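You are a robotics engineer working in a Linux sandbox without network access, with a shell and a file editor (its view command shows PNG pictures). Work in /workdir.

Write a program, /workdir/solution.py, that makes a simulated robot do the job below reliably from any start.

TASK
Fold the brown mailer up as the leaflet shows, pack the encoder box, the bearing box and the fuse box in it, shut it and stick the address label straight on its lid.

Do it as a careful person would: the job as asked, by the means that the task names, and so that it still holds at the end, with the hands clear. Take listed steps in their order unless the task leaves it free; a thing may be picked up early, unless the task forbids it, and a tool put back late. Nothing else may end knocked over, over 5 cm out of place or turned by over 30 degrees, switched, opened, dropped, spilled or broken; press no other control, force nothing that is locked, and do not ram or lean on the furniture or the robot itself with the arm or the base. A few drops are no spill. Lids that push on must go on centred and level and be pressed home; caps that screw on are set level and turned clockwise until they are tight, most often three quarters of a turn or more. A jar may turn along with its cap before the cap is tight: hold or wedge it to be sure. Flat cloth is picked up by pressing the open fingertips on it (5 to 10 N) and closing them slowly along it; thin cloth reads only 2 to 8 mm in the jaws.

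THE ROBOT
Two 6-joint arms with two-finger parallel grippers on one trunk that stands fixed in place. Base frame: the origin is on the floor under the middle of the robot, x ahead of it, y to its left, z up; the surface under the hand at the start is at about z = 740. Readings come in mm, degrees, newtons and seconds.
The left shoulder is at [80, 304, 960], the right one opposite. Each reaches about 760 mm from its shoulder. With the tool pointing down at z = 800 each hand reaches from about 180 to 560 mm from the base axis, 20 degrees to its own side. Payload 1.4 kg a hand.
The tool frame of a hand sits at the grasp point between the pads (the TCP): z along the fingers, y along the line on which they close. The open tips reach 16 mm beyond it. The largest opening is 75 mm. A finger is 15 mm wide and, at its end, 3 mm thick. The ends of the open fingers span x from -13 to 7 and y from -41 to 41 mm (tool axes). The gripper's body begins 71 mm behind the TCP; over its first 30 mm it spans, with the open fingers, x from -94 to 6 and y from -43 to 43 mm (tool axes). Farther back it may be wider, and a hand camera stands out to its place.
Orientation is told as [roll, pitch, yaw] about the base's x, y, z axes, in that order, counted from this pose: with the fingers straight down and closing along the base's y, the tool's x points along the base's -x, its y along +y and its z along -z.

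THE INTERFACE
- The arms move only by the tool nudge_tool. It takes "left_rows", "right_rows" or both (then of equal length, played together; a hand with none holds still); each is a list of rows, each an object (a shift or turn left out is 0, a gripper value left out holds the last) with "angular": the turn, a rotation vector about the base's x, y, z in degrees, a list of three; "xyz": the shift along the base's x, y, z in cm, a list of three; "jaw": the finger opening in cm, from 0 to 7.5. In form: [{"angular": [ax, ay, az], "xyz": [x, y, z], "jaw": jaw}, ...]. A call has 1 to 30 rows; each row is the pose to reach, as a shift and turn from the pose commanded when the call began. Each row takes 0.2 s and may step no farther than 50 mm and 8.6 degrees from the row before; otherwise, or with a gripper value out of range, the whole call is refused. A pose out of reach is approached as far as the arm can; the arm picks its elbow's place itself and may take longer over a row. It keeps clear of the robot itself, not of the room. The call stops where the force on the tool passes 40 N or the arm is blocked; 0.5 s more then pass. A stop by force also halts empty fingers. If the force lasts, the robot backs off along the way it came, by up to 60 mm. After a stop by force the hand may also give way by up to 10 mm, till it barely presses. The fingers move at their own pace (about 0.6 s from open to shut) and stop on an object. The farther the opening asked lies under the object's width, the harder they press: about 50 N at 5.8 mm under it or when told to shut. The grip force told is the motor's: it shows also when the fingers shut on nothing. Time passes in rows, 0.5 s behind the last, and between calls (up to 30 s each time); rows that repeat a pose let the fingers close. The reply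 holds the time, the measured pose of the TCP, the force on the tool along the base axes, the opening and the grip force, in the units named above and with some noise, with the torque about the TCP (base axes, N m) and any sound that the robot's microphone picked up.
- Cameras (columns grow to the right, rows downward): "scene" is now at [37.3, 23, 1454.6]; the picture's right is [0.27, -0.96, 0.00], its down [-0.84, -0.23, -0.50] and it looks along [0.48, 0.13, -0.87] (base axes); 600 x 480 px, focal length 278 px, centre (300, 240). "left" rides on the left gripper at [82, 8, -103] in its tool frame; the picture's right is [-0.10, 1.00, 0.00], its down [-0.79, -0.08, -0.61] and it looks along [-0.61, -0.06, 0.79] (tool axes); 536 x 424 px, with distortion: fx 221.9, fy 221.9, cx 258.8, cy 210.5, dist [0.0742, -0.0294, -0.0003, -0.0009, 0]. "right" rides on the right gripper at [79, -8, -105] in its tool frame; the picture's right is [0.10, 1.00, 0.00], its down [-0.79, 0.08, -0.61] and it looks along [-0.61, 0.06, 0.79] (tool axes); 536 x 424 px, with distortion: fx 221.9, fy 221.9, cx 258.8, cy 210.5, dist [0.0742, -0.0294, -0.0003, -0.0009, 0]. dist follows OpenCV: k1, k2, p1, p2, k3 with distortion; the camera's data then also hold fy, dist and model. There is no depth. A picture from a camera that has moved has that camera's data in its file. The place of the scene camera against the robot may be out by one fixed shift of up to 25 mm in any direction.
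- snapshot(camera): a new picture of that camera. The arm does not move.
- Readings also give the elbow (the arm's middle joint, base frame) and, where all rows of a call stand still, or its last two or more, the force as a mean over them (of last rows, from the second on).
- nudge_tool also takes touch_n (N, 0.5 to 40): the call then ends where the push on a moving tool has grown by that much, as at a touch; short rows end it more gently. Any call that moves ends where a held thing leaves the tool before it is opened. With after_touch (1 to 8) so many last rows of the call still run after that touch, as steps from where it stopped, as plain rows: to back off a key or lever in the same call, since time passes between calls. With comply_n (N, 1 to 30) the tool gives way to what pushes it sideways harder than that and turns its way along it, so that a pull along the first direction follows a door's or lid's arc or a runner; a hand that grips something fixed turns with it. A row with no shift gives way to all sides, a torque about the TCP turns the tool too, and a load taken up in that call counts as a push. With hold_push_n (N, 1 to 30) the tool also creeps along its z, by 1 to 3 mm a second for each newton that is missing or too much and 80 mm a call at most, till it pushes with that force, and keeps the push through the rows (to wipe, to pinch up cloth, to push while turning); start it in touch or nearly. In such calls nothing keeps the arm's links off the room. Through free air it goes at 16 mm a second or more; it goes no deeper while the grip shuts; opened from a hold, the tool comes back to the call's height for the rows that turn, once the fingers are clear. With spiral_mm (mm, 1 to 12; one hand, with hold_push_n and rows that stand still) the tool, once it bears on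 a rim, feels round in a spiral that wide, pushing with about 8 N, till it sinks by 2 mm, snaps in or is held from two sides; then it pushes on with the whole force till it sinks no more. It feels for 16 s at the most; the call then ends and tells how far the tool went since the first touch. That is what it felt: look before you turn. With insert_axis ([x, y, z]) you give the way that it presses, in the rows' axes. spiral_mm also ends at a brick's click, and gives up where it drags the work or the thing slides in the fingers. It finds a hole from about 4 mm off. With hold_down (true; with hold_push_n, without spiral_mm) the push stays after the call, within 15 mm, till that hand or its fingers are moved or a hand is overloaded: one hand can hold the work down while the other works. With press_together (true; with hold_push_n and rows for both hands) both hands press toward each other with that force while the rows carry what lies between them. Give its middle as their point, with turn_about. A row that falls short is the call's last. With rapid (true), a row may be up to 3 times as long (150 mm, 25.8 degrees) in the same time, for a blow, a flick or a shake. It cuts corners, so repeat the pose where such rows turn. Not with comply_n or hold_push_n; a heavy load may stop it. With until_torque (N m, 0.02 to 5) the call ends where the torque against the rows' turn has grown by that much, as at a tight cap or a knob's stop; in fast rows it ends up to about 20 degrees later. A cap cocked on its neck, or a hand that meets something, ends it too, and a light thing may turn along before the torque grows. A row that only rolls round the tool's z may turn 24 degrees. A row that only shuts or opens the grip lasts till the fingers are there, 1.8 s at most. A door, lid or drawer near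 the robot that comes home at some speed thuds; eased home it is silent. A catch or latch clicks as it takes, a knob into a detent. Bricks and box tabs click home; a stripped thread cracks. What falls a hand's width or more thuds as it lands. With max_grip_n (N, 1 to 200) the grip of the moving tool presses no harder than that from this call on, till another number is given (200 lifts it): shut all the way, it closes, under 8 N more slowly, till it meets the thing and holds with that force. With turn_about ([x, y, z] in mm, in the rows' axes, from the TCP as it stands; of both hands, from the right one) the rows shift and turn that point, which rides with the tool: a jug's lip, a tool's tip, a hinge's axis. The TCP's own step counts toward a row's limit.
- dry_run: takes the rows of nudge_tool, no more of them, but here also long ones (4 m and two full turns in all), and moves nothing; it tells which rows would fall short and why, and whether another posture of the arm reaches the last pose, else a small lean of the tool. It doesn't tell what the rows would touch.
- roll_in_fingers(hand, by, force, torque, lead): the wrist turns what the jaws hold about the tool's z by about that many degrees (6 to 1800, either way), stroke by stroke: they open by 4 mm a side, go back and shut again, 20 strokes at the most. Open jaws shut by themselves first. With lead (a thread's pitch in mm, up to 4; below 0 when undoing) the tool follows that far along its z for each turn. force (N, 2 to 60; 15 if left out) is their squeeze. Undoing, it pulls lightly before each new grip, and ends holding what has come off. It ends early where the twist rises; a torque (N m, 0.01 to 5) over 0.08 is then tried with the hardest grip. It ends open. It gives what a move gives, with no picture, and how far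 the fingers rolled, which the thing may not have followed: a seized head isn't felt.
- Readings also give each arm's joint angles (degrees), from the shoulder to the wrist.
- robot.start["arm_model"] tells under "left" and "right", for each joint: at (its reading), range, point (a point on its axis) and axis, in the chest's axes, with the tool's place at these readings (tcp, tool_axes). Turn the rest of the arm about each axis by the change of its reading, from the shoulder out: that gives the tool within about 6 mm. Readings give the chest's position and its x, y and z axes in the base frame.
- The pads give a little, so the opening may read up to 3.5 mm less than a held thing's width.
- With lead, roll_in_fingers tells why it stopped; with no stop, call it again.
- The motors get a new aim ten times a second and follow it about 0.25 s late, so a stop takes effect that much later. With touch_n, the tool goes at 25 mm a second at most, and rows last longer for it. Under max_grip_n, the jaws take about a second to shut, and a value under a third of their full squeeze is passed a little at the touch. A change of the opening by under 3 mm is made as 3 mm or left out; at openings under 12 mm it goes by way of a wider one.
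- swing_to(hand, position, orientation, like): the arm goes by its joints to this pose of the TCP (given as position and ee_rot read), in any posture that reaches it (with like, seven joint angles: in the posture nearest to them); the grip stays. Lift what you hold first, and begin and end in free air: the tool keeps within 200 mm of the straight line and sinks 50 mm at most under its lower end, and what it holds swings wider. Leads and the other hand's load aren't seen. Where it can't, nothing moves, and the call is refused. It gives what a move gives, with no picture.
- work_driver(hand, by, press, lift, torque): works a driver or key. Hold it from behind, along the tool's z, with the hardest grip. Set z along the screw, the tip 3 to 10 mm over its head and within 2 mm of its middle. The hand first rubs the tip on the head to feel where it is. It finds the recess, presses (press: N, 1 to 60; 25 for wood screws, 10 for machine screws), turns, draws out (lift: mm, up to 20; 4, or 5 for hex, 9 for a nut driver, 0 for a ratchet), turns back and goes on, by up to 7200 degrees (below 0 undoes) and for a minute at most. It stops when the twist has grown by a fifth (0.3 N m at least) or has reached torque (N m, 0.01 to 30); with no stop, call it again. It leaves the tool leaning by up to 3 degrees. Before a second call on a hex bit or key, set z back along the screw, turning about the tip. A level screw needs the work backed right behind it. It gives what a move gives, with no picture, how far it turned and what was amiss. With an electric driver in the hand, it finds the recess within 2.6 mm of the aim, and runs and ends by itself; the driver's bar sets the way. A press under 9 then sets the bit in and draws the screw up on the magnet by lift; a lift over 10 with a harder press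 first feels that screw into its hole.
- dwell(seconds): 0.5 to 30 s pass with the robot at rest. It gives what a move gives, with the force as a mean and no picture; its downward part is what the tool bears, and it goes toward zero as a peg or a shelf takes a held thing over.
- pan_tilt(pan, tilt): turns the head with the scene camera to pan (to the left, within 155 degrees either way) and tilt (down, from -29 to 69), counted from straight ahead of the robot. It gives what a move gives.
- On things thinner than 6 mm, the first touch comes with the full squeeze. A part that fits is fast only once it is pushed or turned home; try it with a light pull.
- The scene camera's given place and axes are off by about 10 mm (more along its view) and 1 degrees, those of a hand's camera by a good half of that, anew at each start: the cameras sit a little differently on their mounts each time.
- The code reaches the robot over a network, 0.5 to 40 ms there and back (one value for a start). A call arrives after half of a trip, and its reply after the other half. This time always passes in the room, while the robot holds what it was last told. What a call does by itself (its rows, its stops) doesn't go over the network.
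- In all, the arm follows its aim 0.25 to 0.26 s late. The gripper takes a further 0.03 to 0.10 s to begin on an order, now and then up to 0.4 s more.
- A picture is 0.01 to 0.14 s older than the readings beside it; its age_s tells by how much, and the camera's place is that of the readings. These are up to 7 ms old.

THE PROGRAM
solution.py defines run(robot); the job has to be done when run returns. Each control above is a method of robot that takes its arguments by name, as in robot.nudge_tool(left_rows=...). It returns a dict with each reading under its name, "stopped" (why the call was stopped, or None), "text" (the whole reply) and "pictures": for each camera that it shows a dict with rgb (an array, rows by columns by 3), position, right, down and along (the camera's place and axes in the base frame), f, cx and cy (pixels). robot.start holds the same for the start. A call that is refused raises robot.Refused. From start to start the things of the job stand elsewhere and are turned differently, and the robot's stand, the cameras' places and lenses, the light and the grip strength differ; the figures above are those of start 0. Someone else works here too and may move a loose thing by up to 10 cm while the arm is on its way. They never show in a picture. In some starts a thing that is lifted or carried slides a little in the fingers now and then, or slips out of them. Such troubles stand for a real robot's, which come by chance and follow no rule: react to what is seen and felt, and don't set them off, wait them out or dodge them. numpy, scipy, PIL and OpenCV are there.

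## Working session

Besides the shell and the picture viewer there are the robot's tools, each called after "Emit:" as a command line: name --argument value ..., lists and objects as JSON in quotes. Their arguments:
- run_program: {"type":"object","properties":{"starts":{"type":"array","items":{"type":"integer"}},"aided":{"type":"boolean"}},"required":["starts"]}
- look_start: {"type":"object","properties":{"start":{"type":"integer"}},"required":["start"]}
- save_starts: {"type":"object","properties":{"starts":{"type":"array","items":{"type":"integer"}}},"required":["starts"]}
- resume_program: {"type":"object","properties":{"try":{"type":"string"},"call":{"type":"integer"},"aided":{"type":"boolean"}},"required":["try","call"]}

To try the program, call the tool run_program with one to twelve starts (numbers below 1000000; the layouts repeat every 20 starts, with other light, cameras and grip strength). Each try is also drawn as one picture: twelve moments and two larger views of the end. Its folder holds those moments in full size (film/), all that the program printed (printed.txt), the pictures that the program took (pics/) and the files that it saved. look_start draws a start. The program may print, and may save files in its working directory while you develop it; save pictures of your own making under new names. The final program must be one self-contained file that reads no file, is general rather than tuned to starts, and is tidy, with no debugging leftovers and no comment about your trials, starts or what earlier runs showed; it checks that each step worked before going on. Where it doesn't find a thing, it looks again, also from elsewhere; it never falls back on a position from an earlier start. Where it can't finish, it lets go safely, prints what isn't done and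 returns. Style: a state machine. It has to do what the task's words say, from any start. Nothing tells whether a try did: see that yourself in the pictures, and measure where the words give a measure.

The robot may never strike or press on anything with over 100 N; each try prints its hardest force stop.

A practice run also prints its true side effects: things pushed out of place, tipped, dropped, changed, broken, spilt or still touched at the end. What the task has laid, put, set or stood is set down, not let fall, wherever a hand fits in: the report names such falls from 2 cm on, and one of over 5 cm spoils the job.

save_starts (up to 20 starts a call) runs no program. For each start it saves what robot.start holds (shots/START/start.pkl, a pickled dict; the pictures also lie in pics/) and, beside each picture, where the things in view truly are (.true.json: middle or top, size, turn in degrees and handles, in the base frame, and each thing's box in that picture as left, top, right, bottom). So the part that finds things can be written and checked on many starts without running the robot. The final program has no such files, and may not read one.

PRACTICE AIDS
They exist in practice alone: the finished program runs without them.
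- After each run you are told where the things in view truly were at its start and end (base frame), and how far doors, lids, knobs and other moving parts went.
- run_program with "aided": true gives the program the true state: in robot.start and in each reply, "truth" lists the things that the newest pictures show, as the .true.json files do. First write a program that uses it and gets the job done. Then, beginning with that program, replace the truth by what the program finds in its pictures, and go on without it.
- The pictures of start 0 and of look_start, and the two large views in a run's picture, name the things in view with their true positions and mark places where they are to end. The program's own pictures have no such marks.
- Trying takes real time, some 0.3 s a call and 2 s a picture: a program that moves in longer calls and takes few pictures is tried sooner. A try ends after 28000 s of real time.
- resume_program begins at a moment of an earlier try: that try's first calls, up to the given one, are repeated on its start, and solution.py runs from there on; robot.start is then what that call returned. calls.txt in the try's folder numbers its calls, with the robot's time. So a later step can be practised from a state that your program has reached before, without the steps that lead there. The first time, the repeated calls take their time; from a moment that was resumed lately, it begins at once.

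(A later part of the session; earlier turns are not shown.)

```bash
cd /workdir; ls; wc -l src/*.py; cat mk.sh; cat exp.py; cat ed.py
```

```text
__pycache__
balls.npy
cal1.pkl
cal1.py
cal2.py
cal3.pkl
cal3.py
cal4.py
cal5.py
cam.py
ck.py
ears.py
ed.py
exp.py
exp_arm.py
expbase.py
fake.py
fit0.py
fk.sh
kin.py
lay.py
lg.sh
lib0.py
mk.sh
old
p.sh
pics
runs
shots
shuts.py
solution.py
src
st.py
start0
t1.py
t10.py
t11.py
t12.py
t13.py
t14.py
t15.py
t16.py
t17.py
t18.py
t19.py
t2.py
t20.py
t21.py
t22.py
t23.py
t24.py
t25.py
t26.py
t27.py
t28.py
t29.py
t3.py
t30.py
t31.py
t32.py
t33.py
t34.py
t35.py
t36.py
t37.py
t38.py
t39.py
t4.py
t40.py
t41.py
t42.py
t5.py
t6.py
t7.py
t8.py
t9.py
v
vt.py
   216 src/a_geom.py
   339 src/b_motion.py
   108 src/c_camera.py
   187 src/d_mailer.py
   157 src/dev.py
   147 src/e_fit.py
   584 src/f_work.py
   212 src/g_scene.py
   330 src/h_plan.py
   558 src/i_job.py
  2838 total
#!/bin/bash
cd /workdir; cat src/[a-z]_*.py src/dev.py ${1:-exp.py} > solution.py; python3 -m py_compile solution.py
Job.MOST_TRIES=4
def sub(f,a,b,n=1):
    p=f'/workdir/src/{f}' if '/' not in f else f; s=open(p).read()
    assert s.count(a)>=1, ('missing',f,a[:70]); assert n==0 or s.count(a)==n, ('count',s.count(a),a[:70]); open(p,'w').write(s.replace(a,b))
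def between(f,a,b,new):
    p=f'/workdir/src/{f}'; s=open(p).read(); i=s.index(a); j=s.index(b,i+1) if b else len(s); open(p,'w').write(s[:i]+new+s[j:])
```

```bash
cd /workdir; cat src/i_job.py
```

```text
# ------------------------------------------------------------------- the job

class Work:
    """A piece of work on the mailer: the place that suits it, how it is done, how it leaves the creases, and its test.

    An outcome gives (angle, spread) for each crease that changes; mishaps are the outcomes of its known failures."""

    def __init__(self, name, home, act, outcome=(), done=None, mishaps=()):
        self.name, self.home, self.act, self.done = name, np.array(home, float), act, done
        self.outcome, self.mishaps = dict(outcome), mishaps

    def after(self, mailer, outcome=None):
        outcome = self.outcome if outcome is None else outcome
        return mailer.bent({name: angle for name, (angle, _) in outcome.items() if angle is not None})


def side_works(s):
    name, home = SIDES[s > 0], (405, 85, 90 * s)
    ears = lambda angle, spread: {("ear", s, e): (angle, spread) for e in (-1, 1)}
    chain = lambda *angles: {(part, s): each for part, each in zip(("outer", "top", "inner"), angles)}
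    walls = {FRONT: (None, 5), BACK: (None, 5)}
    return [
        Work(f"turn the {name} ears in", home, functools.partial(prepare_side, s=s), {**ears(53, 14), ("inner", s): (14, 6), **walls},
             lambda m: min(m["ear", s, -1], m["ear", s, 1]) >= EAR_TURNED and m["inner", s] >= CRACKED),
        Work(f"roll the {name} side in", home, functools.partial(roll_side, s=s), {**chain((88, 3), (86, 2), (94, 2)), **ears(88, 1), **walls},
             lambda m: m.locked(s),
             [{**chain((48, 14), (top, 16), (inner, 16)), **ears(58, 8), **walls} for top, inner in ((85, 25), (45, 50), (10, 20))])]


FLAT, OPEN = (375, 55, 0), (375, 50, -50)
SQUARE = {(part, s): (90, 0) for part in ("outer", "top", "inner") for s in (-1, 1)}
FOLDS = [
    Work("crack the tuck flap", FLAT, functools.partial(crack, flap="tuck"), {"tuck": (19, 7)}, lambda m: m["tuck"] > 10),
    Work("crack the front wall", FLAT, functools.partial(crack, flap=FRONT), {FRONT: (17, 7)}, lambda m: m[FRONT] > 10),
    Work("raise the back wall", FLAT, raise_back, {BACK: (58, 12), "lid": (1, 8), "tuck": (None, 5)}, lambda m: m[BACK] > 38,
         [{BACK: (1, 8), "lid": (60, 15), "tuck": (None, 10)}]),
    Work("raise the front wall", FLAT, raise_front, {FRONT: (53, 10), BACK: (None, 3)}, lambda m: m[FRONT] > 38),
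    *side_works(-1), *side_works(1),
    Work("set the walls upright", FLAT, set_walls, {FRONT: (87, 6), BACK: (90, 5), "lid": (2, 4), **SQUARE},
         lambda m: m[BACK] > 85 and m[FRONT] > 74),
    *[Work(f"fold the {SIDES[s > 0]} wing", (380, 55, -87), functools.partial(fold_wing, s=s),
           {("wing", s): (92, 7), "lid": (0, 7), FRONT: (90, 3)}, lambda m, s=s: m["wing", s] > 85) for s in (1, -1)],
    Work("open the lid", OPEN, open_lid, {"lid": (-38, 10), "tuck": (None, 6)}, lambda m: m["lid"] < -25),
    Work("bend the tuck flap", OPEN, bend_tuck, {"lid": (-57, 7), "tuck": (64, 9)}, lambda m: m["lid"] < -47 and m["tuck"] > 57)]
SHUT = {"lid": (91, 3), "tuck": (88, 1), ("wing", -1): (89, 1), ("wing", 1): (89, 1)}
WORK_ZONE = np.array([380.0, 85.0])
PACK_LEANS = (18, 15, 22, 26, 30)
CALIBRATION_VIEWS = [(0, 0, 0, 290), (-45, 0, -25, 230), (-100, 15, 0, 290), (-90, -30, -15, 200), (-20, -35, 0, 230),
                     (30, 0, -15, 260), (0, -10, 10, 190)]          # yaw, two tilts and the distance

STATES = ("survey", "calibrate", "clear", "centre", "fold", "pack", "shut", "peel", "stick", "smooth")


class Job:
    """A state machine: each state does one thing, checks it and returns the next state."""

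    MOST_TRIES = 8

    def __init__(self, robot):
        self.rig = Rig(robot)
        self.troubles = Trouble, robot.Refused, ValueError, IndexError, cv2.error
        self.state, self.fold_number, self.tries = "survey", 0, collections.Counter()
        self.sightings, self.views, self.packed, self.shunned, self.handled = [], [], [], [], set()
        self.unsure = self.taken_at = self.label_hand = None

    def run(self):
        while self.state != "done":
            step = self.state, self.fold_number, len(self.packed)
            self.rig.attempt = self.tries[step]
            self.tries[step] += 1
            if self.tries[step] > self.MOST_TRIES:
                return self.give_up()
            try:
                self.state = getattr(self, self.state)()
            except self.troubles as trouble:
                print(f"{self.state}: {trouble}")
                self.recover()
        with contextlib.suppress(*self.troubles):
            self.park()
        print("The mailer is folded, packed, shut and labelled.")

    # ---- states

    def survey(self):
        rig = self.rig
        rig.play({arm: line(arm.goal, parked(arm), jaw=75) for arm in rig.arms.values()})
        rig.take(rig.robot.pan_tilt(pan=0, tilt=(60, 52, 68)[self.tries["survey", 0, 0] % 3 - 1]))
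        view = rig.overview()
        rig.white = view.table_colour(np.array([440, 0, TABLE]), (130, 450))
        view.balance(rig.white)
        blank = find_blank(view)
        if not blank:
            raise Trouble("the mailer is not to be seen")
        rig.mailer = Fit([view], blank, doubts(8, 4)).mailer
        self.map_table(view)
        return "calibrate"

    def calibrate(self):
        self.sight_blank()
        self.map_table(self.rig.overview())
        return "clear"

    def clear(self):
        """Puts the boxes that lie in the way, or badly for packing, aside."""
        for name in sorted(GOODS, key=lambda name: np.linalg.norm(self.find_box(name).place[:2] - WORK_ZONE), reverse=True):
            self.put_aside(name)
        return "centre"

    def centre(self):
        """Brings the blank into the arms' best reach and calibrates them once more there."""
        before = self.rig.mailer.place
        self.bring(FOLDS)
        if np.abs(self.rig.mailer.place - before).max() > 20:
            self.sight_blank()
        return "fold"

    def fold(self):
        work = FOLDS[self.fold_number]
        if not work.done(self.rig.mailer):
            self.perform(FOLDS[self.fold_number:])
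        if not work.done(self.rig.mailer):
            raise Trouble(f"failed to {work.name}")
        self.fold_number += 1
        return "fold" if self.fold_number < len(FOLDS) else "pack"

    def pack(self):
        rig, name = self.rig, list(GOODS)[len(self.packed)]
        level = sum(GOODS[other][2] for other in self.packed)
        if name in rig.table.boxes or not self.lies_inside(name, level):
            self.put_in(name, level)
        self.packed.append(name)
        return "pack" if len(self.packed) < len(GOODS) else "shut"

    def put_in(self, name, level):
        rig = self.rig
        work = lambda grip: Work("pack", OPEN, functools.partial(pack, grip=grip, width=GOODS[name][1], level=level))
        self.bring([work(box_grip(PACK_LEANS[0], 8)), self.closing()], REGRIP * (4 if level else 2))
        grips = [box_grip(lean, 8) for lean in PACK_LEANS]
        grips = [grip for grip in grips if work_cost(rig, work(grip).act, rig.mailer, rig.mailer.place[None])[0] < HOPELESS]
        if not self.box_poses(self.flat_box(name), grips):
            self.put_aside(name)
        grip = self.pick(name, grips)
        self.observe([rig.mailer], [rig.right])
        work(grip).act(rig, rig.mailer)
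        self.watch({"lid": 3, "tuck": 2, ("wing", -1): 3, ("wing", 1): 3})
        if not self.lies_inside(name, level):
            raise Trouble(f"the {name} is not in the mailer")

    def shut(self):
        for s in (-1, 1):
            if self.rig.mailer["wing", s] > 96.5:
                self.perform([Work("ease the wing", OPEN, functools.partial(ease_wing, s=s), {("wing", s): (89, 6)})])
        self.bring([self.closing()])
        self.perform([Work("shut the lid", OPEN, shut, SHUT, mishaps=[{"lid": (43, 15), "tuck": (57, 15)}])], False)
        if self.rig.mailer["lid"] < 84:
            raise Trouble("the lid is not shut")
        return "peel"

    def peel(self):
        self.watch(arms=())
        self.label_hand = self.label_side()
        take_label(self.rig, self.sight_label(self.label_hand), self.label_hand)
        return "stick"

    def stick(self):
        """Sees how the label sits in the fingers and lays it on the lid."""
        rig, side = self.rig, self.label_hand
        if not len(rig.right.load):
            return "smooth"
        self.observe([rig.mailer], [])
        rig.reach(rig.right, over_lid(rig.mailer, side), settle=1)
        held = rig.right.pose * held_label(side)
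        rig.reach(rig.left, vantage(rig, rig.left, held.p, facing(rig.mailer.place[2] - 50, 0), 230), 75, settle=2)
        seen = find_label_near(rig.look(rig.left), held)
        if not seen and self.tries["stick", self.fold_number, len(self.packed)] % 2:
            raise Trouble("the label is not seen in the fingers")
        if not seen and find_label(rig.overview()):
            rig.right.load = np.zeros((0, 3))
            return "peel"
        rig.go(rig.left, rig.left.goal.shifted(-50 * rig.left.goal.R[:, 2]))
        lay_label(rig, rig.mailer, side, held_label(side) * (seen or held).inv() * rig.right.pose)
        return "smooth"

    def smooth(self):
        rig = self.rig
        self.watch()
        middle = rig.mailer.pose * Pose([*LABEL_AT, LID_TOP])
        seen = [pose for view in self.views if (pose := find_label_near(view, middle))]
        if not seen:
            raise Trouble("the label is not on the lid")
        self.park(rig.right)
        smooth_label(rig, rig.mailer, rig.mailer.pose.inv()(np.mean([pose.p for pose in seen], 0))[:2])
        return "done"

    # ---- seeing

    def map_table(self, view):
        boxes = {name: box for name in GOODS if (box := find_box(view, name))}
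        label = find_label(view)
        if not label:
            raise Trouble("the label is not to be seen")
        self.rig.table = Table(view, self.rig.mailer, label, boxes)

    def sight_blank(self):
        """Calibrates the arms and the scene camera by views of the flat blank."""
        rig, views = self.rig, []
        self.park()
        blank = self.fitted([rig.overview()], [rig.mailer], {}).mailer
        for arm in rig.arms.values():
            s, own = -arm.link.sign, []
            for yaw, roll, pitch, distance in CALIBRATION_VIEWS:
                axes = turn([roll * s, pitch, 0]) @ turn(Z * s * yaw) @ FINGERS_DOWN
                rig.reach(arm, vantage(rig, arm, blank.pose([0, 30, 0]), axes, distance), 75, settle=2)
                own.append(rig.look(arm))
            self.park(arm)
            if not self.sightings:
                arm.white = np.median([view.table_colour(blank.pose.p, (250, 250)) for view in own], 0)
                for view in own:
                    view.balance(arm.white)
            views += [(arm, view) for view in own]
        overview = rig.overview()
        rig.mailer = self.fitted([overview], [blank], {}).mailer
        if np.abs(rig.mailer.place - blank.place).max() > 4:
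            raise Trouble("the mailer was moved meanwhile")
        for doubt in ((12, 4), (4, 1))[bool(self.sightings):]:
            fresh = []
            for arm, view in views:
                view.pose, view.doubt = arm.camera(view.joints, arm.errors), np.repeat(doubt, 3).astype(float)
                fresh.append(Sighting(arm, view, blank))
            fresh = [sighting for sighting in fresh if sighting.sound]
            if min(sum(sighting.arm is arm for sighting in fresh) for arm in rig.arms.values()) < 3:
                raise Trouble("the hands' cameras see too little of the blank")
            blank = calibrate(list(rig.arms.values()), self.sightings + fresh)
        self.sightings += fresh
        overview.doubt = np.repeat((6, 0.4) if rig.head else (15, 1.0), 3)
        rig.mailer, rig.head = blank, Fit([overview], blank, doubts()).views[0].pose

    def fitted(self, views, guesses, spreads, shift=3.0):
        """The best fit from some guesses; if none suits the pictures, from farther afield."""
        for widen in (1, 12):
            far = min(shift * widen, 45)
            fits = [Fit(views, guess, doubts(far, far / 2.8, bent_creases(guess) | spreads)) for guess in guesses]
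            fit = max(fits, key=lambda fit: fit.merit)
            if fit.agreeing > 0.7 * fit.expected:
                return fit
        if fit.agreeing < 0.5 * fit.expected:
            raise Trouble("the mailer does not look as it should")
        return fit

    def observe(self, guesses, arms, spreads=(), shift=3.0):
        """Finds the mailer anew, and the loose boxes too."""
        rig = self.rig
        overview = rig.overview()
        self.views = [rig.look(arm) for arm in arms] + [overview]
        rig.mailer = self.fitted(self.views, guesses, dict(spreads), shift).mailer
        boxes = {name: find_box(overview, name, Block(box.size, box.place)) or box for name, box in rig.table.boxes.items()}
        rig.table.update(rig.table.label, boxes)

    def still_there(self, arm):
        """Tells by a glance from where a hand is whether the mailer lies as it was last seen."""
        rig = self.rig
        fit = Fit([rig.look(arm), rig.overview()], rig.mailer, doubts(3, 1.2, bent_creases(rig.mailer)))
        if fit.agreeing > 0.65 * fit.expected and np.abs(fit.mailer.place - rig.mailer.place).max() < 7:
            rig.mailer = fit.mailer
        return rig.mailer is fit.mailer

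    def watch(self, spreads=(), guesses=None, shift=3.0, arms=None):
        """Takes the free hands to where they see the mailer from either side, and observes it."""
        rig = self.rig
        guesses = guesses or [rig.mailer]
        arms = [arm for arm in rig.arms.values() if not len(arm.load)] if arms is None else arms
        middle = guesses[0].locate(CORNERS, CORNER_PANEL).mean(0)
        for arm in sorted(arms, key=lambda arm: arm.goal.p[2]):
            rig.reach(arm, vantage(rig, arm, middle, facing(63 * arm.link.sign, 27), 380), settle=1)
            if arm.stopped:
                rig.resync(arm)
        self.observe(guesses, arms, spreads, shift)

    def search(self, arm, finder, centres):
        """Looks for a thing with the scene camera, then with a hand's from place to place."""
        rig = self.rig
        self.park()
        if found := finder(rig.overview()):
            return found
        for centre in centres:
            heading = np.degrees(np.arctan2(*(centre - arm.link.root[:2])[::-1]))
            rig.reach(arm, vantage(rig, arm, np.r_[centre, TABLE], facing(heading, 5), 300), settle=2)
            if found := finder(rig.look(arm)):
                return found
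        raise Trouble("a thing is nowhere to be seen")

    def find_box(self, name, anew=False):
        table = self.rig.table
        if anew or name not in table.boxes:
            centres = np.array([(x, y) for y in (300, 100, 480) for x in (270, 450, 600)], float)
            finder = lambda view: find_box(view, name, None, table if name in self.handled else None)
            table.update(table.label, table.boxes | {name: self.search(self.rig.left, finder, centres)})
        return table.boxes[name]

    def flat_box(self, name, anew=False):
        """A box, laid flat first if it has tumbled."""
        rig, box = self.rig, self.find_box(name, anew)
        for _ in range(3):
            if box.flat:
                return box
            heading = np.degrees(np.arctan2(*(box.pose.p - rig.left.link.root)[1::-1]))
            axes = turn(28 * box.pose.R[:, 0]) @ facing(heading, 5)
            rig.reach(rig.left, vantage(rig, rig.left, box.pose.p, axes, 240), 75, settle=2)
            box = find_box(rig.look(rig.left), name, Block(box.size, box.place), rig.table) or box
            if not box.flat:
                topple_box(rig, Block(box.size, box.place))
                box = self.find_box(name, True)
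        raise Trouble(f"the {name} does not lie flat")

    def find_label(self):
        table = self.rig.table
        centres = np.array([(x, y) for y in (-300, -480, -130) for x in (350, 550)], float)
        table.update(self.search(self.rig.right, find_label, centres), table.boxes)
        return table.label

    def sight_label(self, side):
        """The label as the right hand sees it from close by, at the height at which it feels the feeder's top."""
        rig, arm = self.rig, self.rig.right
        for _ in range(3):
            label = self.find_label()
            pose = label.pose * label_grip(40, side)
            rig.reach(arm, pose.shifted(-70 * pose.R[:, 2]), 60, settle=2)
            view = rig.look(arm)
            seen = find_label(view)
            if seen and np.linalg.norm((seen.pose.p - label.pose.p)[:2]) < 25:
                spots = [seen.pose([43 * s, 20, 0]) for s in (-1, 1)]
                level = feel_level(rig, arm, max(spots, key=lambda spot: arm.spare(Pose(spot, pose.R) * Pose(-TIP))), pose.R)
                return Block(LABEL, (*view.on_level(view.project(seen.pose.p), level)[:2], seen.place[2]), level)
        raise Trouble("the label is not where it was seen")

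    def lies_inside(self, name, level):
        rig = self.rig
        stack = rig.mailer.pose(STACK + Z * level)
        expected = Block(GOODS[name], (*stack[:2], rig.mailer.place[2]), stack[2])
        inside = lambda box: box and (np.abs(rig.mailer.pose.inv()(box.pose.p)[:2]) < (60, 38)).all()
        if any(inside(find_box(view, name, expected)) for view in self.views):
            return True
        rig.reach(rig.left, vantage(rig, rig.left, stack, facing(rig.mailer.place[2], -5), 260), settle=2)
        return inside(find_box(rig.look(rig.left), name, expected, rig.table))

    # ---- moving things

    def park(self, *arms):
        for arm in arms or self.rig.arms.values():
            if np.linalg.norm(arm.goal.p - parked(arm).p) > 30:
                self.rig.reach(arm, parked(arm))

    def place_cost(self, works, places):
        """How badly places suit the first work, and a little how they suit those that could follow there."""
        rig, first, mailer = self.rig, works[0], self.rig.mailer
        off = places - first.home
        near = np.abs(wrap(off[:, 2])) < 36
        cost = np.where(near, 1.5 * np.linalg.norm(off[:, :2], axis=1) + 10 * np.abs(wrap(off[:, 2])), 10 * HOPELESS)
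        for name, place in self.shunned:
            cost += (name == first.name) * 5 * REGRIP * np.exp(-apart(places, place, 35, 18) ** 2)
        for work in works:
            if abs(work.home[2] - first.home[2]) > 10:
                break
            more = work_cost(rig, work.act, mailer, places[near])
            mailer = work.after(mailer)
            more += shape_cost(rig.table, mailer, places[near])
            cost[near] += more if work is first else np.minimum(more, 4 * REGRIP)
        return cost

    def bring(self, works, bearable=2 * REGRIP):
        """Moves the mailer, grip by grip, to where the works go well."""
        rig = self.rig
        for _ in range(12):
            mailer = rig.mailer
            here = (self.place_cost(works, mailer.place[None]) + shape_cost(rig.table, mailer, mailer.place[None]))[0]
            if here < bearable:
                return
            cost, grip, places = way_to(rig, mailer, self.place_cost(works, PLACES))
            worth = grip and here > cost + REGRIP / 2 and (here > HOPELESS / 3 or apart(places, mailer.place, 11, 6).max() > 1)
            if worth and isinstance(grip, WallGrip):
                self.park(rig.other(grip.arm))
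            place = grip.slide(mailer, places) if worth else None
            if place is None:
                if here >= HOPELESS:
                    raise Trouble(f"there is no place to {works[0].name}")
                return
            rig.mailer = Mailer(place, mailer.angles)
            self.watch({FRONT: 6, BACK: 5} if mailer[FRONT] > 32 else {}, shift=10)
        raise Trouble("the mailer does not come into place")

    def approach(self, work):
        """Parks an arm that a work doesn't need, and takes the first that it does to its start; returns that one."""
        rig, sketch = self.rig, Sketch(work.act, self.rig.mailer)
        side, pose, jaw = sketch.first
        arm = rig.arms[side]
        if not getattr(sketch, rig.other(arm).side).steps:
            self.park(rig.other(arm))
        rig.reach(arm, pose, jaw, settle=1)
        return arm

    def perform(self, works, move=True):
        """Does the first of some works where it goes well, and sees how it came out."""
        rig, work = self.rig, works[0]
        if move:
            self.bring(works)
        before = rig.mailer
        if not self.still_there(self.approach(work)):
            self.watch(shift=12)
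            if np.abs(rig.mailer.place - before.place).max() > 12:
                raise Trouble("the mailer has been moved")
            self.approach(work)
        before, outcomes = rig.mailer, [work.outcome, *work.mishaps]
        guesses = [work.after(before, outcome) for outcome in outcomes] + [before]
        spreads = {name: spread for outcome in outcomes[::-1] for name, (_, spread) in outcome.items()}
        self.unsure = guesses, spreads
        try:
            work.act(rig, before)
        except OutOfReach:
            self.shunned.append((work.name, before.place))
            raise
        rig.mailer = guesses[0]
        self.watch(spreads, guesses, 6)
        self.unsure = None

    def box_poses(self, box, grips, spare=3.5):
        """The grips by which the left hand can lift a box, each with the tool's pose; those over other things come last."""
        arm, ends = self.rig.left, (box.pose, box.pose * Pose(R=turn(Z * 180)))
        poses = [(grip, end * grip) for grip in grips for end in ends]
        poses = [(grip, pose) for grip, pose in poses if min(arm.spare(pose), arm.spare(pose.shifted(60 * Z))) > spare]
        return sorted(poses, key=lambda each: self.rig.table.clutter[cell_of(each[1](HAND))].min() < 0)

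    def pick(self, name, grips):
        """Lifts a box, after a close look at it, by the first of some grips that can; returns the grip."""
        rig, arm = self.rig, self.rig.left
        for _ in range(4):
            box = self.flat_box(name)
            if not (poses := self.box_poses(box, grips)):
                break
            grip, pose = poses[0]
            rig.reach(arm, pose.shifted(60 * Z), 75, settle=2)
            seen = find_box(rig.look(arm), name, Block(box.size, box.place), rig.table if name in self.handled else None)
            if not seen:
                self.find_box(name, True)
                continue
            others = {other: each for other, each in rig.table.boxes.items() if other != name}
            rig.table.update(rig.table.label, others | {name: seen})
            if seen.flat and np.linalg.norm(seen.pose.p - box.pose.p) < 15 and (poses := self.box_poses(seen, [grip], 2)):
                rig.table.update(rig.table.label, others)
                self.handled.add(name)
                self.taken_at = min((each for _, each in poses), key=lambda each: np.linalg.norm(each.minus(pose)))
                take_box(rig, seen, self.taken_at)
                return grip
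        raise Trouble(f"the {name} cannot be taken")

    def spot_for(self, name, grip):
        """The best place for a box to wait that a grip reaches, and by how much it beats the box's own."""
        rig, box, table = self.rig, self.find_box(name), self.rig.table
        spots = np.mgrid[250:640:15, 150:620:15].reshape(2, -1).T.astype(float)
        radial = np.degrees(np.arctan2(*(spots - rig.left.link.root[:2]).T[::-1]))
        places = np.vstack([box.place, box.place + [0, 0, 180], np.c_[spots, radial]])
        rim = placed(places, np.mgrid[-1:1:3j, -1:1:3j, 0:1].reshape(3, -1).T * (box.size + [0, 30, 0]) / 2 + Z * TABLE)
        boxes = table.boxes
        table.update(table.label, {other: each for other, each in boxes.items() if other != name})
        room = table.clearance(rim).min(1)
        table.update(table.label, boxes)
        off_card = cdist(places[:, :2], rig.mailer.locate(SKIN, SKIN_PANEL)[:, :2]).min(1) - 60
        spare = lambda grip: reach_left(rig.left, [grip.shifted(Z * (TABLE + up)) for up in (0, 60)], places)
        crowding = lambda grip: shortfall(least(lambda points: table.clutter[cell_of(points)], places, grip(HAND)), 20)
        packing = box_grip(PACK_LEANS[0], 8)
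        cost = (np.maximum(410 - np.linalg.norm(places[:, :2] - WORK_ZONE, axis=1), 0) + 50 * np.minimum(crowding(packing), 3)
                + 300 * (shortfall(spare(packing) - 3, 6) + shortfall(table.support(rim).min(1), 20)))
        cost[2:] += (40 + 300 * (shortfall(room, 20) + shortfall(off_card, 20) + crowding(grip)) + HOPELESS * (spare(grip) < 4))[2:]
        return places[2 + cost[2:].argmin()], cost[:2].min() - cost[2:].min()

    def put_aside(self, name):
        """Moves a box to a better place to wait, if there is one."""
        rig = self.rig
        grips = [box_grip(lean, 5) for lean in (10, 20, 0, -10, 30, -20, 38, -30, -38, 45)]
        for attempt in range(3):
            if poses := self.box_poses(self.flat_box(name, attempt > 0), grips):
                break
            pull_box(rig, self.find_box(name))
        else:
            raise Trouble(f"the {name} is out of reach")
        place, gain = self.spot_for(name, poses[0][0])
        if gain > 0:
            spot = Block(GOODS[name], place)
            grip = self.pick(name, [grip for grip in grips if self.box_poses(spot, [grip])])
            pose = self.box_poses(spot, [grip])[0][1]
            rig.reach(rig.left, pose.shifted(45 * Z))
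            leave_box(rig, pose.shifted(-3 * Z), spot.size[1], 22, 55)
            rig.table.update(rig.table.label, rig.table.boxes | {name: spot})

    def label_side(self):
        """The side of the right hand's camera with which it can both take and lay the label."""
        rig = self.rig

        def cost(side):
            pose = rig.table.label.pose * label_grip(40, side)
            spare = min(rig.right.margin(pose), rig.right.margin(pose.shifted(-70 * pose.R[:, 2])))
            laying = functools.partial(lay_label, camera_side=side)
            return work_cost(rig, laying, rig.mailer, rig.mailer.place[None])[0] + 4000 * shortfall(spare, 7)

        return min((-1, 1), key=cost)

    def closing(self):
        """All that is done once the mailer is shut and can no longer be moved."""
        side = self.label_side()

        def act(rig, mailer):
            shut(rig, mailer)
            lay_label(rig, mailer, side)
            smooth_label(rig, mailer)

        return Work("shut and label it", OPEN, act)

    # ---- when things go wrong

    def free_hands(self):
        """Lets go of the mailer and draws the hands back from it; a box in the hand goes back to where it lay."""
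        rig, left = self.rig, self.rig.left
        if left.width < 30:
            left.load = np.zeros((0, 3))
        for arm in rig.arms.values():
            pose = arm.pose
            if pose.p[2] < TABLE + 190:
                width = None if len(arm.load) else min(arm.width + 20 * (arm.width > 0.3), 75)
                back = [Step(pose, width)] * 2 + line(pose, pose.shifted(45 * Z - 25 * pose.R[:, 2]), mm=12)
                for steps in (back, [Step(pose.shifted(25 * (X + Z)), width)] * 2):
                    with contextlib.suppress(*self.troubles):
                        rig.play({arm: steps}, **({} if len(arm.load) else {"max_grip_n": 200}))
                        break
        if len(left.load):
            rig.reach(left, self.taken_at.shifted(40 * Z))
            leave_box(rig, self.taken_at, left.width, 20, 55)

    def recover(self):
        """Frees the hands and finds the mailer again."""
        if self.rig.head:
            guesses, spreads = self.unsure or ([self.rig.mailer], {})
            with contextlib.suppress(*self.troubles):
                self.free_hands()
                self.watch(spreads, guesses, 12)
                self.unsure = None

    def give_up(self):
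        """Leaves the hands clear and tells what is left to do."""
        with contextlib.suppress(*self.troubles):
            self.free_hands()
            self.park()
        left = [work.name for work in FOLDS[self.fold_number:]] + [f"pack the {name}" for name in GOODS if name not in self.packed]
        left += ["shut the lid"] * (STATES.index(self.state) <= STATES.index("shut")) + ["stick the label on"]
        print(f"Gave up in the state '{self.state}'. Not done: {', '.join(left)}.")


def run(robot):
    Job(robot).run()
```

```bash
cd /workdir; sed -n 1,330p src/f_work.py
```

```text
# ------------------------------------------------------- working on the card

TIP = np.array([1.0, 0, 16])        # the middle of the fingers' ends
OUTER, INNER = 1, -1
CRACKED, EAR_TURNED = 7, 38         # the least angles at which a cracked flap and a folded ear rest
CREASE = 0.6                        # N mm with which each millimetre of a crease resists


def ray(angle):
    """The direction of a flap that is bent by this angle, as (inward, up)."""
    return np.array([-cosd(angle), sind(angle)])


def blend(keys, rows):
    """Rows of numbers that lead evenly from each key to the next."""
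    keys = np.array(keys, float)
    return [a + (b - a) * (i + 1) / rows for a, b in zip(keys, keys[1:]) for i in range(rows)]


class Bench:
    """One hand's work across a crease of the mailer, told as (inward, up) from a point on the crease.

    The fingers close in that plane. The hand is the one whose camera then faces the robot."""

    def __init__(self, rig, mailer, hinge, out, camera_side, tilt=0.0):
        self.rig, self.origin, self.tilt = rig, mailer.pose([*hinge, -CARD / 2]), tilt
        self.axes = np.array([-mailer.pose.R @ out, Z])
        self.camera_side = mailer.pose.R @ camera_side
        self.arm, self.other = (rig.left, rig.right)[::1 if np.cross(out, camera_side)[2] > 0 else -1]

    def hand(self, at, lean, width=0.0, pad=OUTER):
        """The tool's pose with one pad's end at a point and the hand's top leaning outward."""
        R = tool_axes(np.array([sind(lean), -cosd(lean)]) @ self.axes, self.camera_side) @ turn(-Y * self.tilt)
        middle = np.asarray(at) + pad * width / 2 * np.array([cosd(lean), sind(lean)])
        return Pose(self.origin + middle @ self.axes - R @ TIP, R)

    def pad(self, pad):
        """Where one pad's end is now."""
        pose = self.arm.pose
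        across = self.axes @ pose.R[:, 1]
        return self.axes @ (pose(TIP) - self.origin) - pad * self.arm.width / 2 * across * np.sign(across[0])

    def step(self, at, lean, width=0.0, pad=OUTER, jaw=None, push=(0, 0)):
        return Step(self.hand(at, lean, width, pad), jaw, np.asarray(push, float) @ self.axes)

    def play(self, steps, settle=1, **options):
        return self.rig.play({self.arm: steps}, settle, **options)

    def enter(self, step, drop=30, jaw=0):
        above = step.pose.shifted(Z * drop)
        self.rig.reach(self.arm, above, jaw)
        self.play(line(above, step.pose, mm=12))

    def lead(self, keys, rows=3):
        """Moves the inner pad from key to key; the keys are (inward, up, lean, opening)."""
        for pair in zip(keys, keys[1:]):
            self.play([self.step((inward, up), lean, width, INNER, width) for inward, up, lean, width in blend(pair, rows)])

    def rise(self, height=40):
        self.play(line(self.arm.goal, self.arm.goal.shifted(Z * height), mm=20), 0)

    def hold(self, inward, lean, aside=0.0, force=18):
        """The other hand presses the card down with its closed fingers, leaning away."""
        pose = self.hand((inward, CARD / 2), -lean).shifted(self.camera_side * aside)
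        press(self.rig, self.other, pose(TIP), pose.R, force)

    def let_go(self):
        let_go(self.rig, self.other)

    def crack(self, length, width, tilt=42, force=22):
        """Breaks a flat crease: one pad takes the flap's edge, the other presses inside the crease, the hand tips inward."""
        table = -CARD / 2
        outer = lambda gap, lean=7, up=0, **how: self.step((-length - gap, table + up), lean, width, **how)
        self.enter(outer(8, up=12), jaw=width)
        self.play(line(self.arm.goal, outer(8).pose, mm=5) + [outer(8, push=(0, -3))]
                  + [outer(gap, push=(2.5, -2.5)) for gap in (4, 0, -3, -4)])
        gap = -length - self.pad(OUTER)[0]
        self.play([outer(gap, lean, push=(0, -force * k)) for lean, k in ((5, 0.15), (3, 0.2), (2.3, 0.35), (2.3, 0.5))])
        at = np.array([self.pad(INNER)[0], CARD / 2])
        inner = lambda lean, width, k, jaw=None, off=(0, 0): self.step(at + off, lean, width, INNER, jaw, (0, -force * k))
        self.play([inner(2.3, width, 0.7, width - 4), inner(1.3, width - 1, 1), inner(0.3, width - 1, 1),
                   inner(-0.7, width - 2, 1, width - 11)], 2, max_grip_n=8)
        at[0], held = self.pad(INNER)[0], self.arm.width
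        self.play([inner(-lean, held, 1) for lean in np.linspace(3, tilt, round(tilt / 3.5))])
        loose = min(self.arm.width + 3.5, 75)
        self.play([inner(-tilt, self.arm.width, 0.35)], 0)
        self.play([inner(-tilt, loose, 0.2, loose), inner(-tilt, loose, 0, off=(0, 2)), inner(-tilt, loose, 0, off=(-2, 6))]
                  + [inner(-tilt + 4 * i, loose, 0, off=(-2 - 2 * i, 6 + 13 * i)) for i in (1, 2, 3)], 0, max_grip_n=200)

    def behind(self, angle, radius, lean, push=0.0, base=(0, 0)):
        """The closed fingers' ends on the back of a flap."""
        at = base + ray(angle) * radius - ray(angle + 90) * (CARD / 2 + 3)
        return self.step(np.maximum(at, [-999, 2.5]), lean, jaw=0, push=ray(angle + 90) * push)

    def sweep(self, keys, crease, rows=5):
        """Turns a cracked flap with the closed fingers; the keys are (angle, radius, lean)."""
        self.enter(self.behind(*keys[0]))
        rows = np.array([keys[0]] + blend(keys, rows))
        self.play([self.behind(*row, 1.2 * CREASE * crease / row[1] * (row[0] > last[0])) for last, row in zip(rows, rows[1:])])


def bench_for(rig, mailer, flap):
    """The bench at a flap's crease, the flap's length and the opening that spans it."""
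    kind, s = flap if isinstance(flap, tuple) else (flap, 1)
    hinge, out, camera_side, length, width = {
        "inner": ((s * INNER_HINGE, -24), s * X, s * Y, 71.3, 74),
        "tuck": ((-15, TUCK_HINGE), Y, -X, 65.9, 70),
        "wall": ((-30, s * HALF_DEPTH), s * Y, -X, 72.5, 75)}[kind]
    return Bench(rig, mailer, hinge, out, camera_side), length, width


def crack(rig, mailer, flap):
    bench, length, width = bench_for(rig, mailer, flap)
    bench.arm = rig.left
    bench.crack(length, width, 27 if "inner" in flap else 42)


def raise_back(rig, mailer):
    """Gets under the cracked tuck flap and lifts the lid by it, which bends the back wall's crease."""
    bench = Bench(rig, mailer, (-15, HALF_DEPTH), Y, -X)
    bench.hold(74, 42)
    bench.sweep([(0, 245, 40), (0, 204, 40), (20, 209, 40), (50, 209, 42), (80, 185, 42), (105, 130, 40), (131, 105, 36)], 170)
    bench.play([bench.behind(*row) for row in blend([(131, 105, 36), (90, 130, 42), (58, 190, 42), (48, 240, 42)], 3)], 0)
    bench.let_go()


def raise_front(rig, mailer, top=116):
    bench = bench_for(rig, mailer, ("wall", -1))[0]
    bench.hold(48, 18)
    bench.sweep([(0, 90, 40), (0, 60, 40), (45, 58, 42), (85, 56, 42), (top, 56, 36)], 170)
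    bench.play([bench.behind(*row) for row in blend([(top, 56, 36), (80, 58, 42), (45, 66, 42), (35, 90, 42)], 3)], 0)
    bench.rise()
    bench.let_go()


def side_bench(rig, mailer, s, aside=0.0):
    return Bench(rig, mailer, (s * HALF_LENGTH, aside), s * X, s * Y)


def ear_path(mailer, s, e, rise, radius):
    """The steps that bring the closed fingers behind an ear, turn it inward and take them away again.

    The wall rises by so many degrees under the push. At the back the hand ducks under the lid's wing."""
    ear, wall = ("ear", s, e), ("wall", e)
    outward, behind_wall = mailer.pose.R @ (s * X), mailer.pose.R @ (e * Y)

    def behind(angle, gap=0.0, load=1.0):
        lean = 41 + np.interp(angle, (10, 55), (0, 9)) * (e > 0)
        R = tool_axes(-sind(lean) * outward - cosd(lean) * Z, Z)
        risen = load * rise * np.interp(angle, (0, 15, 65, 112), (0, 1, 1, 0.25))
        frame = mailer.bent({wall: mailer[wall] + risen, ear: angle}).frame(ear)
        normal = frame.R[:, 2]
        gap += CARD + np.abs(normal @ R[:, :2]) @ [8, 3]
        at = frame([s * (EAR_HINGE + radius), e * (HALF_DEPTH + 38), -gap])
        return Step(Pose(at - R @ TIP, R), 0, 2 * load * min(angle / 15, 1) * normal)

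    start = behind(0).pose.shifted(24 * behind_wall + 2 * outward)
    beside = start.shifted(40 * outward + 25 * Z)
    off = behind(50, 6, 0.3).pose
    return ([Step(beside)] + line(beside, start, mm=15),
            line(start, behind(0).pose, mm=10) + [behind(angle) for angle in (4, 8, 12, 16, 20, *np.linspace(25, 110, 13))],
            [behind(angle, load=0.5) for angle in (95, 78, 60)] + line(off, off.shifted(45 * outward + 25 * Z), mm=18))


def fold_ear(rig, mailer, s, e):
    """Pokes an ear of the leaning front or back wall inward from behind, again if the fingers slid in to its crease.

    The wall gives way until it meets the other hand's finger or, later, until its other ear meets the finished side."""
    rise = np.clip((76 if s < 0 else 55) - mailer["wall", e], 3, 24) * (1, 0.5)[rig.attempt % 2]
    for farther in (0, 2, 4):
        entry, push, back = ear_path(mailer, s, e, rise, (30, 30, 27)[rig.attempt % 3] + farther)
        rig.reach(rig.left, entry[0].pose, 0)
        rig.play({rig.left: entry[1:]}, 1)
        for part in (push[:8], push[8:14]):
            rig.play({rig.left: part})
        rig.play({rig.left: push[14:]}, 1)
        lag = np.linalg.norm(rig.left.pose.p - push[-1].pose.p)
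        rig.play({rig.left: back})
        if lag < 11:
            break


def curl_side(bench):
    """Lifts a side by its cracked inner wall, then pushes it over just behind its top, which breaks that crease too.

    The finger slides toward the top only while the side is slack: under load it would fold the inner wall alone."""
    def behind(outer, top, inner, radius, width=0.0, force=0.0):
        angle = outer + top + inner
        normal = ray(angle + 90)
        at = WALL * ray(outer) + 7 * ray(outer + top) + radius * ray(angle) - normal * (1.5 + 3 * abs(sind(angle + 43)))
        return bench.step(np.maximum(at, [-999, 1.5]), 43, width, INNER, width, normal * force)

    lift = [(0, 0, 0, 88, 0, 0), (0, 0, 0, 60, 0, 0), (15, 4, 15, 58, 0, 0.4), (42, 6, 19, 58, 0, 0.5), (74, 8, 22, 59, 0, 0.6)]
    deeper = [lift[-1], (44, 0, 10, 55, 0, 0), (46, 0, 10, 19, 0, 0)]
    over = [deeper[-1], (66, 3, 13, 19, 20, 0.3), (87, 5, 17, 20, 46, 0.5), (99, 9, 22, 22, 48, 0.5)]
    bench.enter(behind(*lift[0]))
    for keys in (lift, deeper, over):
        bench.play([behind(*row) for row in blend(keys, 4)])
    bench.lead([(24, 92, 43, 48), (39, 78, 35, 54), (36, 62, 20, 48)])


def regain_side(bench, outer):
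    """Takes a side that is already curled over between the open fingers."""
    def behind(angle, radius, lean, width):
        return bench.step(ray(angle) * radius - ray(angle + 90) * 4, lean, width, jaw=width)

    keys = [(outer - 4, 55, 43, 75), (75, 52, 35, 66)]
    start = behind(*keys[0]).pose
    bench.rig.reach(bench.arm, start.shifted(-45 * start.R[:, 2]), 75)
    bench.play(line(bench.arm.goal, start, mm=12) + [behind(*row) for row in blend(keys, 6)])
    bench.lead([(*bench.pad(INNER), 35, 66), (36, 62, 20, 48)], 5)


def seat_tab(bench):
    """Pinches the doubled wall near its foot until its tab stands over the slot, and strokes it down till it clicks."""
    on = lambda up, width, push=0, inward=-1.5: bench.step((inward, up), 0, width, jaw=width, push=(0, -push))
    bench.lead([(36, 62, 20, 48), (37, 45, 8, 46), (41, 26, 0, 47), (43, 11, 0, 48)])
    for _ in range(3):
        bench.play([on(11, width, 0, inward) for width, inward in blend([(48, -5), (16, -1.5)], 7)] + [on(15, 16), on(19, 16)])
        if bench.arm.width < 19:
            break
        bench.play([on(up, 48, 0, -5) for up in (19, 19, 19, 15, 11, 11)])
    clicks = bench.rig.clicks
    for width in (9, 10, 8, 9, 7, 9):
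        clicked = bench.rig.clicks > clicks
        bench.play([on(up, width, push) for up, push in ((19, 1), (16, 2), (13, 3), (9, 4), (6, 5))], 2)
        bench.play([on(up, 16) for up in (10, 14, 19)])
        if clicked:
            break
    bench.play([on(up, 30) for up in (19, 30, 50, 70, 100)], 0)


def wall_grip(s, camera_side, along=0.0):
    """The tool's pose, in the mailer's frame, with the fingers on either side of a locked side wall."""
    R = tool_axes(-Z, camera_side * Y)
    return Pose([s * (HALF_LENGTH - 3), along, 45] - R @ TIP, R)


def take_wall(rig, arm, pose, push=0.0):
    rig.reach(arm, pose.shifted(45 * Z), 40)
    rig.play({arm: line(arm.goal, pose, mm=14) + [Step(pose, 20), Step(pose, 14)]})
    rig.play({arm: [Step(pose, 0)]}, 2, max_grip_n=25)
    rig.expect(arm, 0.5, 14)
    if push:
        rig.play({arm: [Step(arm.pose, push=-Z * push)]}, 1)


def leave_wall(rig, arm):
    pose = arm.pose
    rig.play({arm: [Step(pose)] + [Step(pose, 34)] * 2 + line(pose, pose.shifted(45 * Z), mm=18)}, max_grip_n=200)


@contextlib.contextmanager
def holding_for_side(rig, mailer, s, astride=False):
    """The right hand holds the mailer while the left works on a side: by the finished side or, before that, by the floor.

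    Set astride the floor, the open fingers also keep the front and back walls from rising too far."""
    if s > 0:
        take_wall(rig, rig.right, mailer.pose * wall_grip(-s, 1), 8)
    elif astride:
        press(rig, rig.right, mailer.pose([50, 0, 0]), leaning(mailer, 0, 25, X), 18, 70, 75)
    else:
        side_bench(rig, mailer, s).hold(158, 25, aside=33)
    yield
    if s > 0:
        leave_wall(rig, rig.right)
    else:
        let_go(rig, rig.right, 70 if astride else 30)


def prepare_side(rig, mailer, s, anew=False):
    """Turns a side's ears in and cracks the crease of its inner wall, as far as that is still to do."""
    with holding_for_side(rig, mailer, s, True):
        for e in (-1, 1):
            if anew or mailer["ear", s, e] < EAR_TURNED:
                fold_ear(rig, mailer, s, e)
        if mailer["inner", s] < CRACKED:
            crack(rig, mailer, ("inner", s))


def roll_side(rig, mailer, s):
    """Rolls a side over its ears and locks it. If it has failed to rise before, an ear was in its way."""
    bench = side_bench(rig, mailer, s, 5 * s)
    if rig.attempt and mailer["outer", s] < 25 and mailer["top", s] + mailer["inner", s] < 70:
        prepare_side(rig, mailer, s, anew=True)
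    with holding_for_side(rig, mailer, s):
        if mailer["top", s] + mailer["inner", s] > 70:
            regain_side(bench, mailer["outer", s])
        else:
            curl_side(bench)
        seat_tab(bench)


def leaning(mailer, back, right=0.0, camera_side=-X):
    """Tool axes with the hand's top leaning toward the mailer's back and its right."""
    return mailer.pose.R @ tool_axes(-np.array([np.tan(np.radians(right)), np.tan(np.radians(back)), 1]), camera_side)


def touch(frame, point, R, face=-1, gap=0.0, push=0.0):
    """The step that brings the closed fingers' ends onto a panel's outer (-1) or inner (1) face."""
    gap += CARD / 2 + np.abs(frame.R[:, 2] @ R[:, :2]) @ [8, 3]
    return Step(Pose(frame([*point, face * gap - CARD / 2]) - R @ TIP, R), 0, -face * push * frame.R[:, 2])


def press(rig, arm, point, R, force, drop=25, jaw=0):
    """Sets the fingers down on a point and keeps them pressed there."""
    pose = Pose(point - R @ TIP, R)
    rig.reach(arm, pose.shifted(Z * drop), jaw)
    steps = line(arm.goal, pose.shifted(Z * 12), mm=20) + line(pose.shifted(Z * 12), pose.shifted(-3 * Z), mm=8)
    rig.play({arm: steps + [Step(steps[-1].pose, push=-Z * force * k) for k in (0.5, 1)]}, 1)


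def let_go(rig, arm, height=30):
    pose = arm.pose
    rig.play({arm: [Step(pose)] + line(pose, pose.shifted(Z * height), mm=20)})


def set_walls(rig, mailer):
    """Pushes the back and front walls upright against each other, until the ears snap under the side walls' tops."""
    def on(e, angle, push=0.0, gap=0.0, radius=55):
        frame = mailer.bent({("wall", e): angle}).frame(("wall", e))
        return touch(frame, (-30, e * (HALF_DEPTH + radius)), leaning(mailer, e * 44), gap=gap, push=push)

    left, right = rig.left, rig.right
    press(rig, right, mailer.pose([-30, 18, 0]), leaning(mailer, np.interp(mailer["wall", -1], (55, 78), (-36, -18))), 18)
    start = on(1, mailer["wall", 1]).pose
    rig.reach(left, start.shifted(mailer.pose.R @ [0, 70, 0]), 0)
    rig.go(left, start, mm=15)
    rig.play({left: [on(1, a, 3) for a in np.linspace(mailer["wall", 1], 78, 5)] + [on(1, 85, push) for push in (3, 5, 7, 8.5, 10)]}, 2)
```

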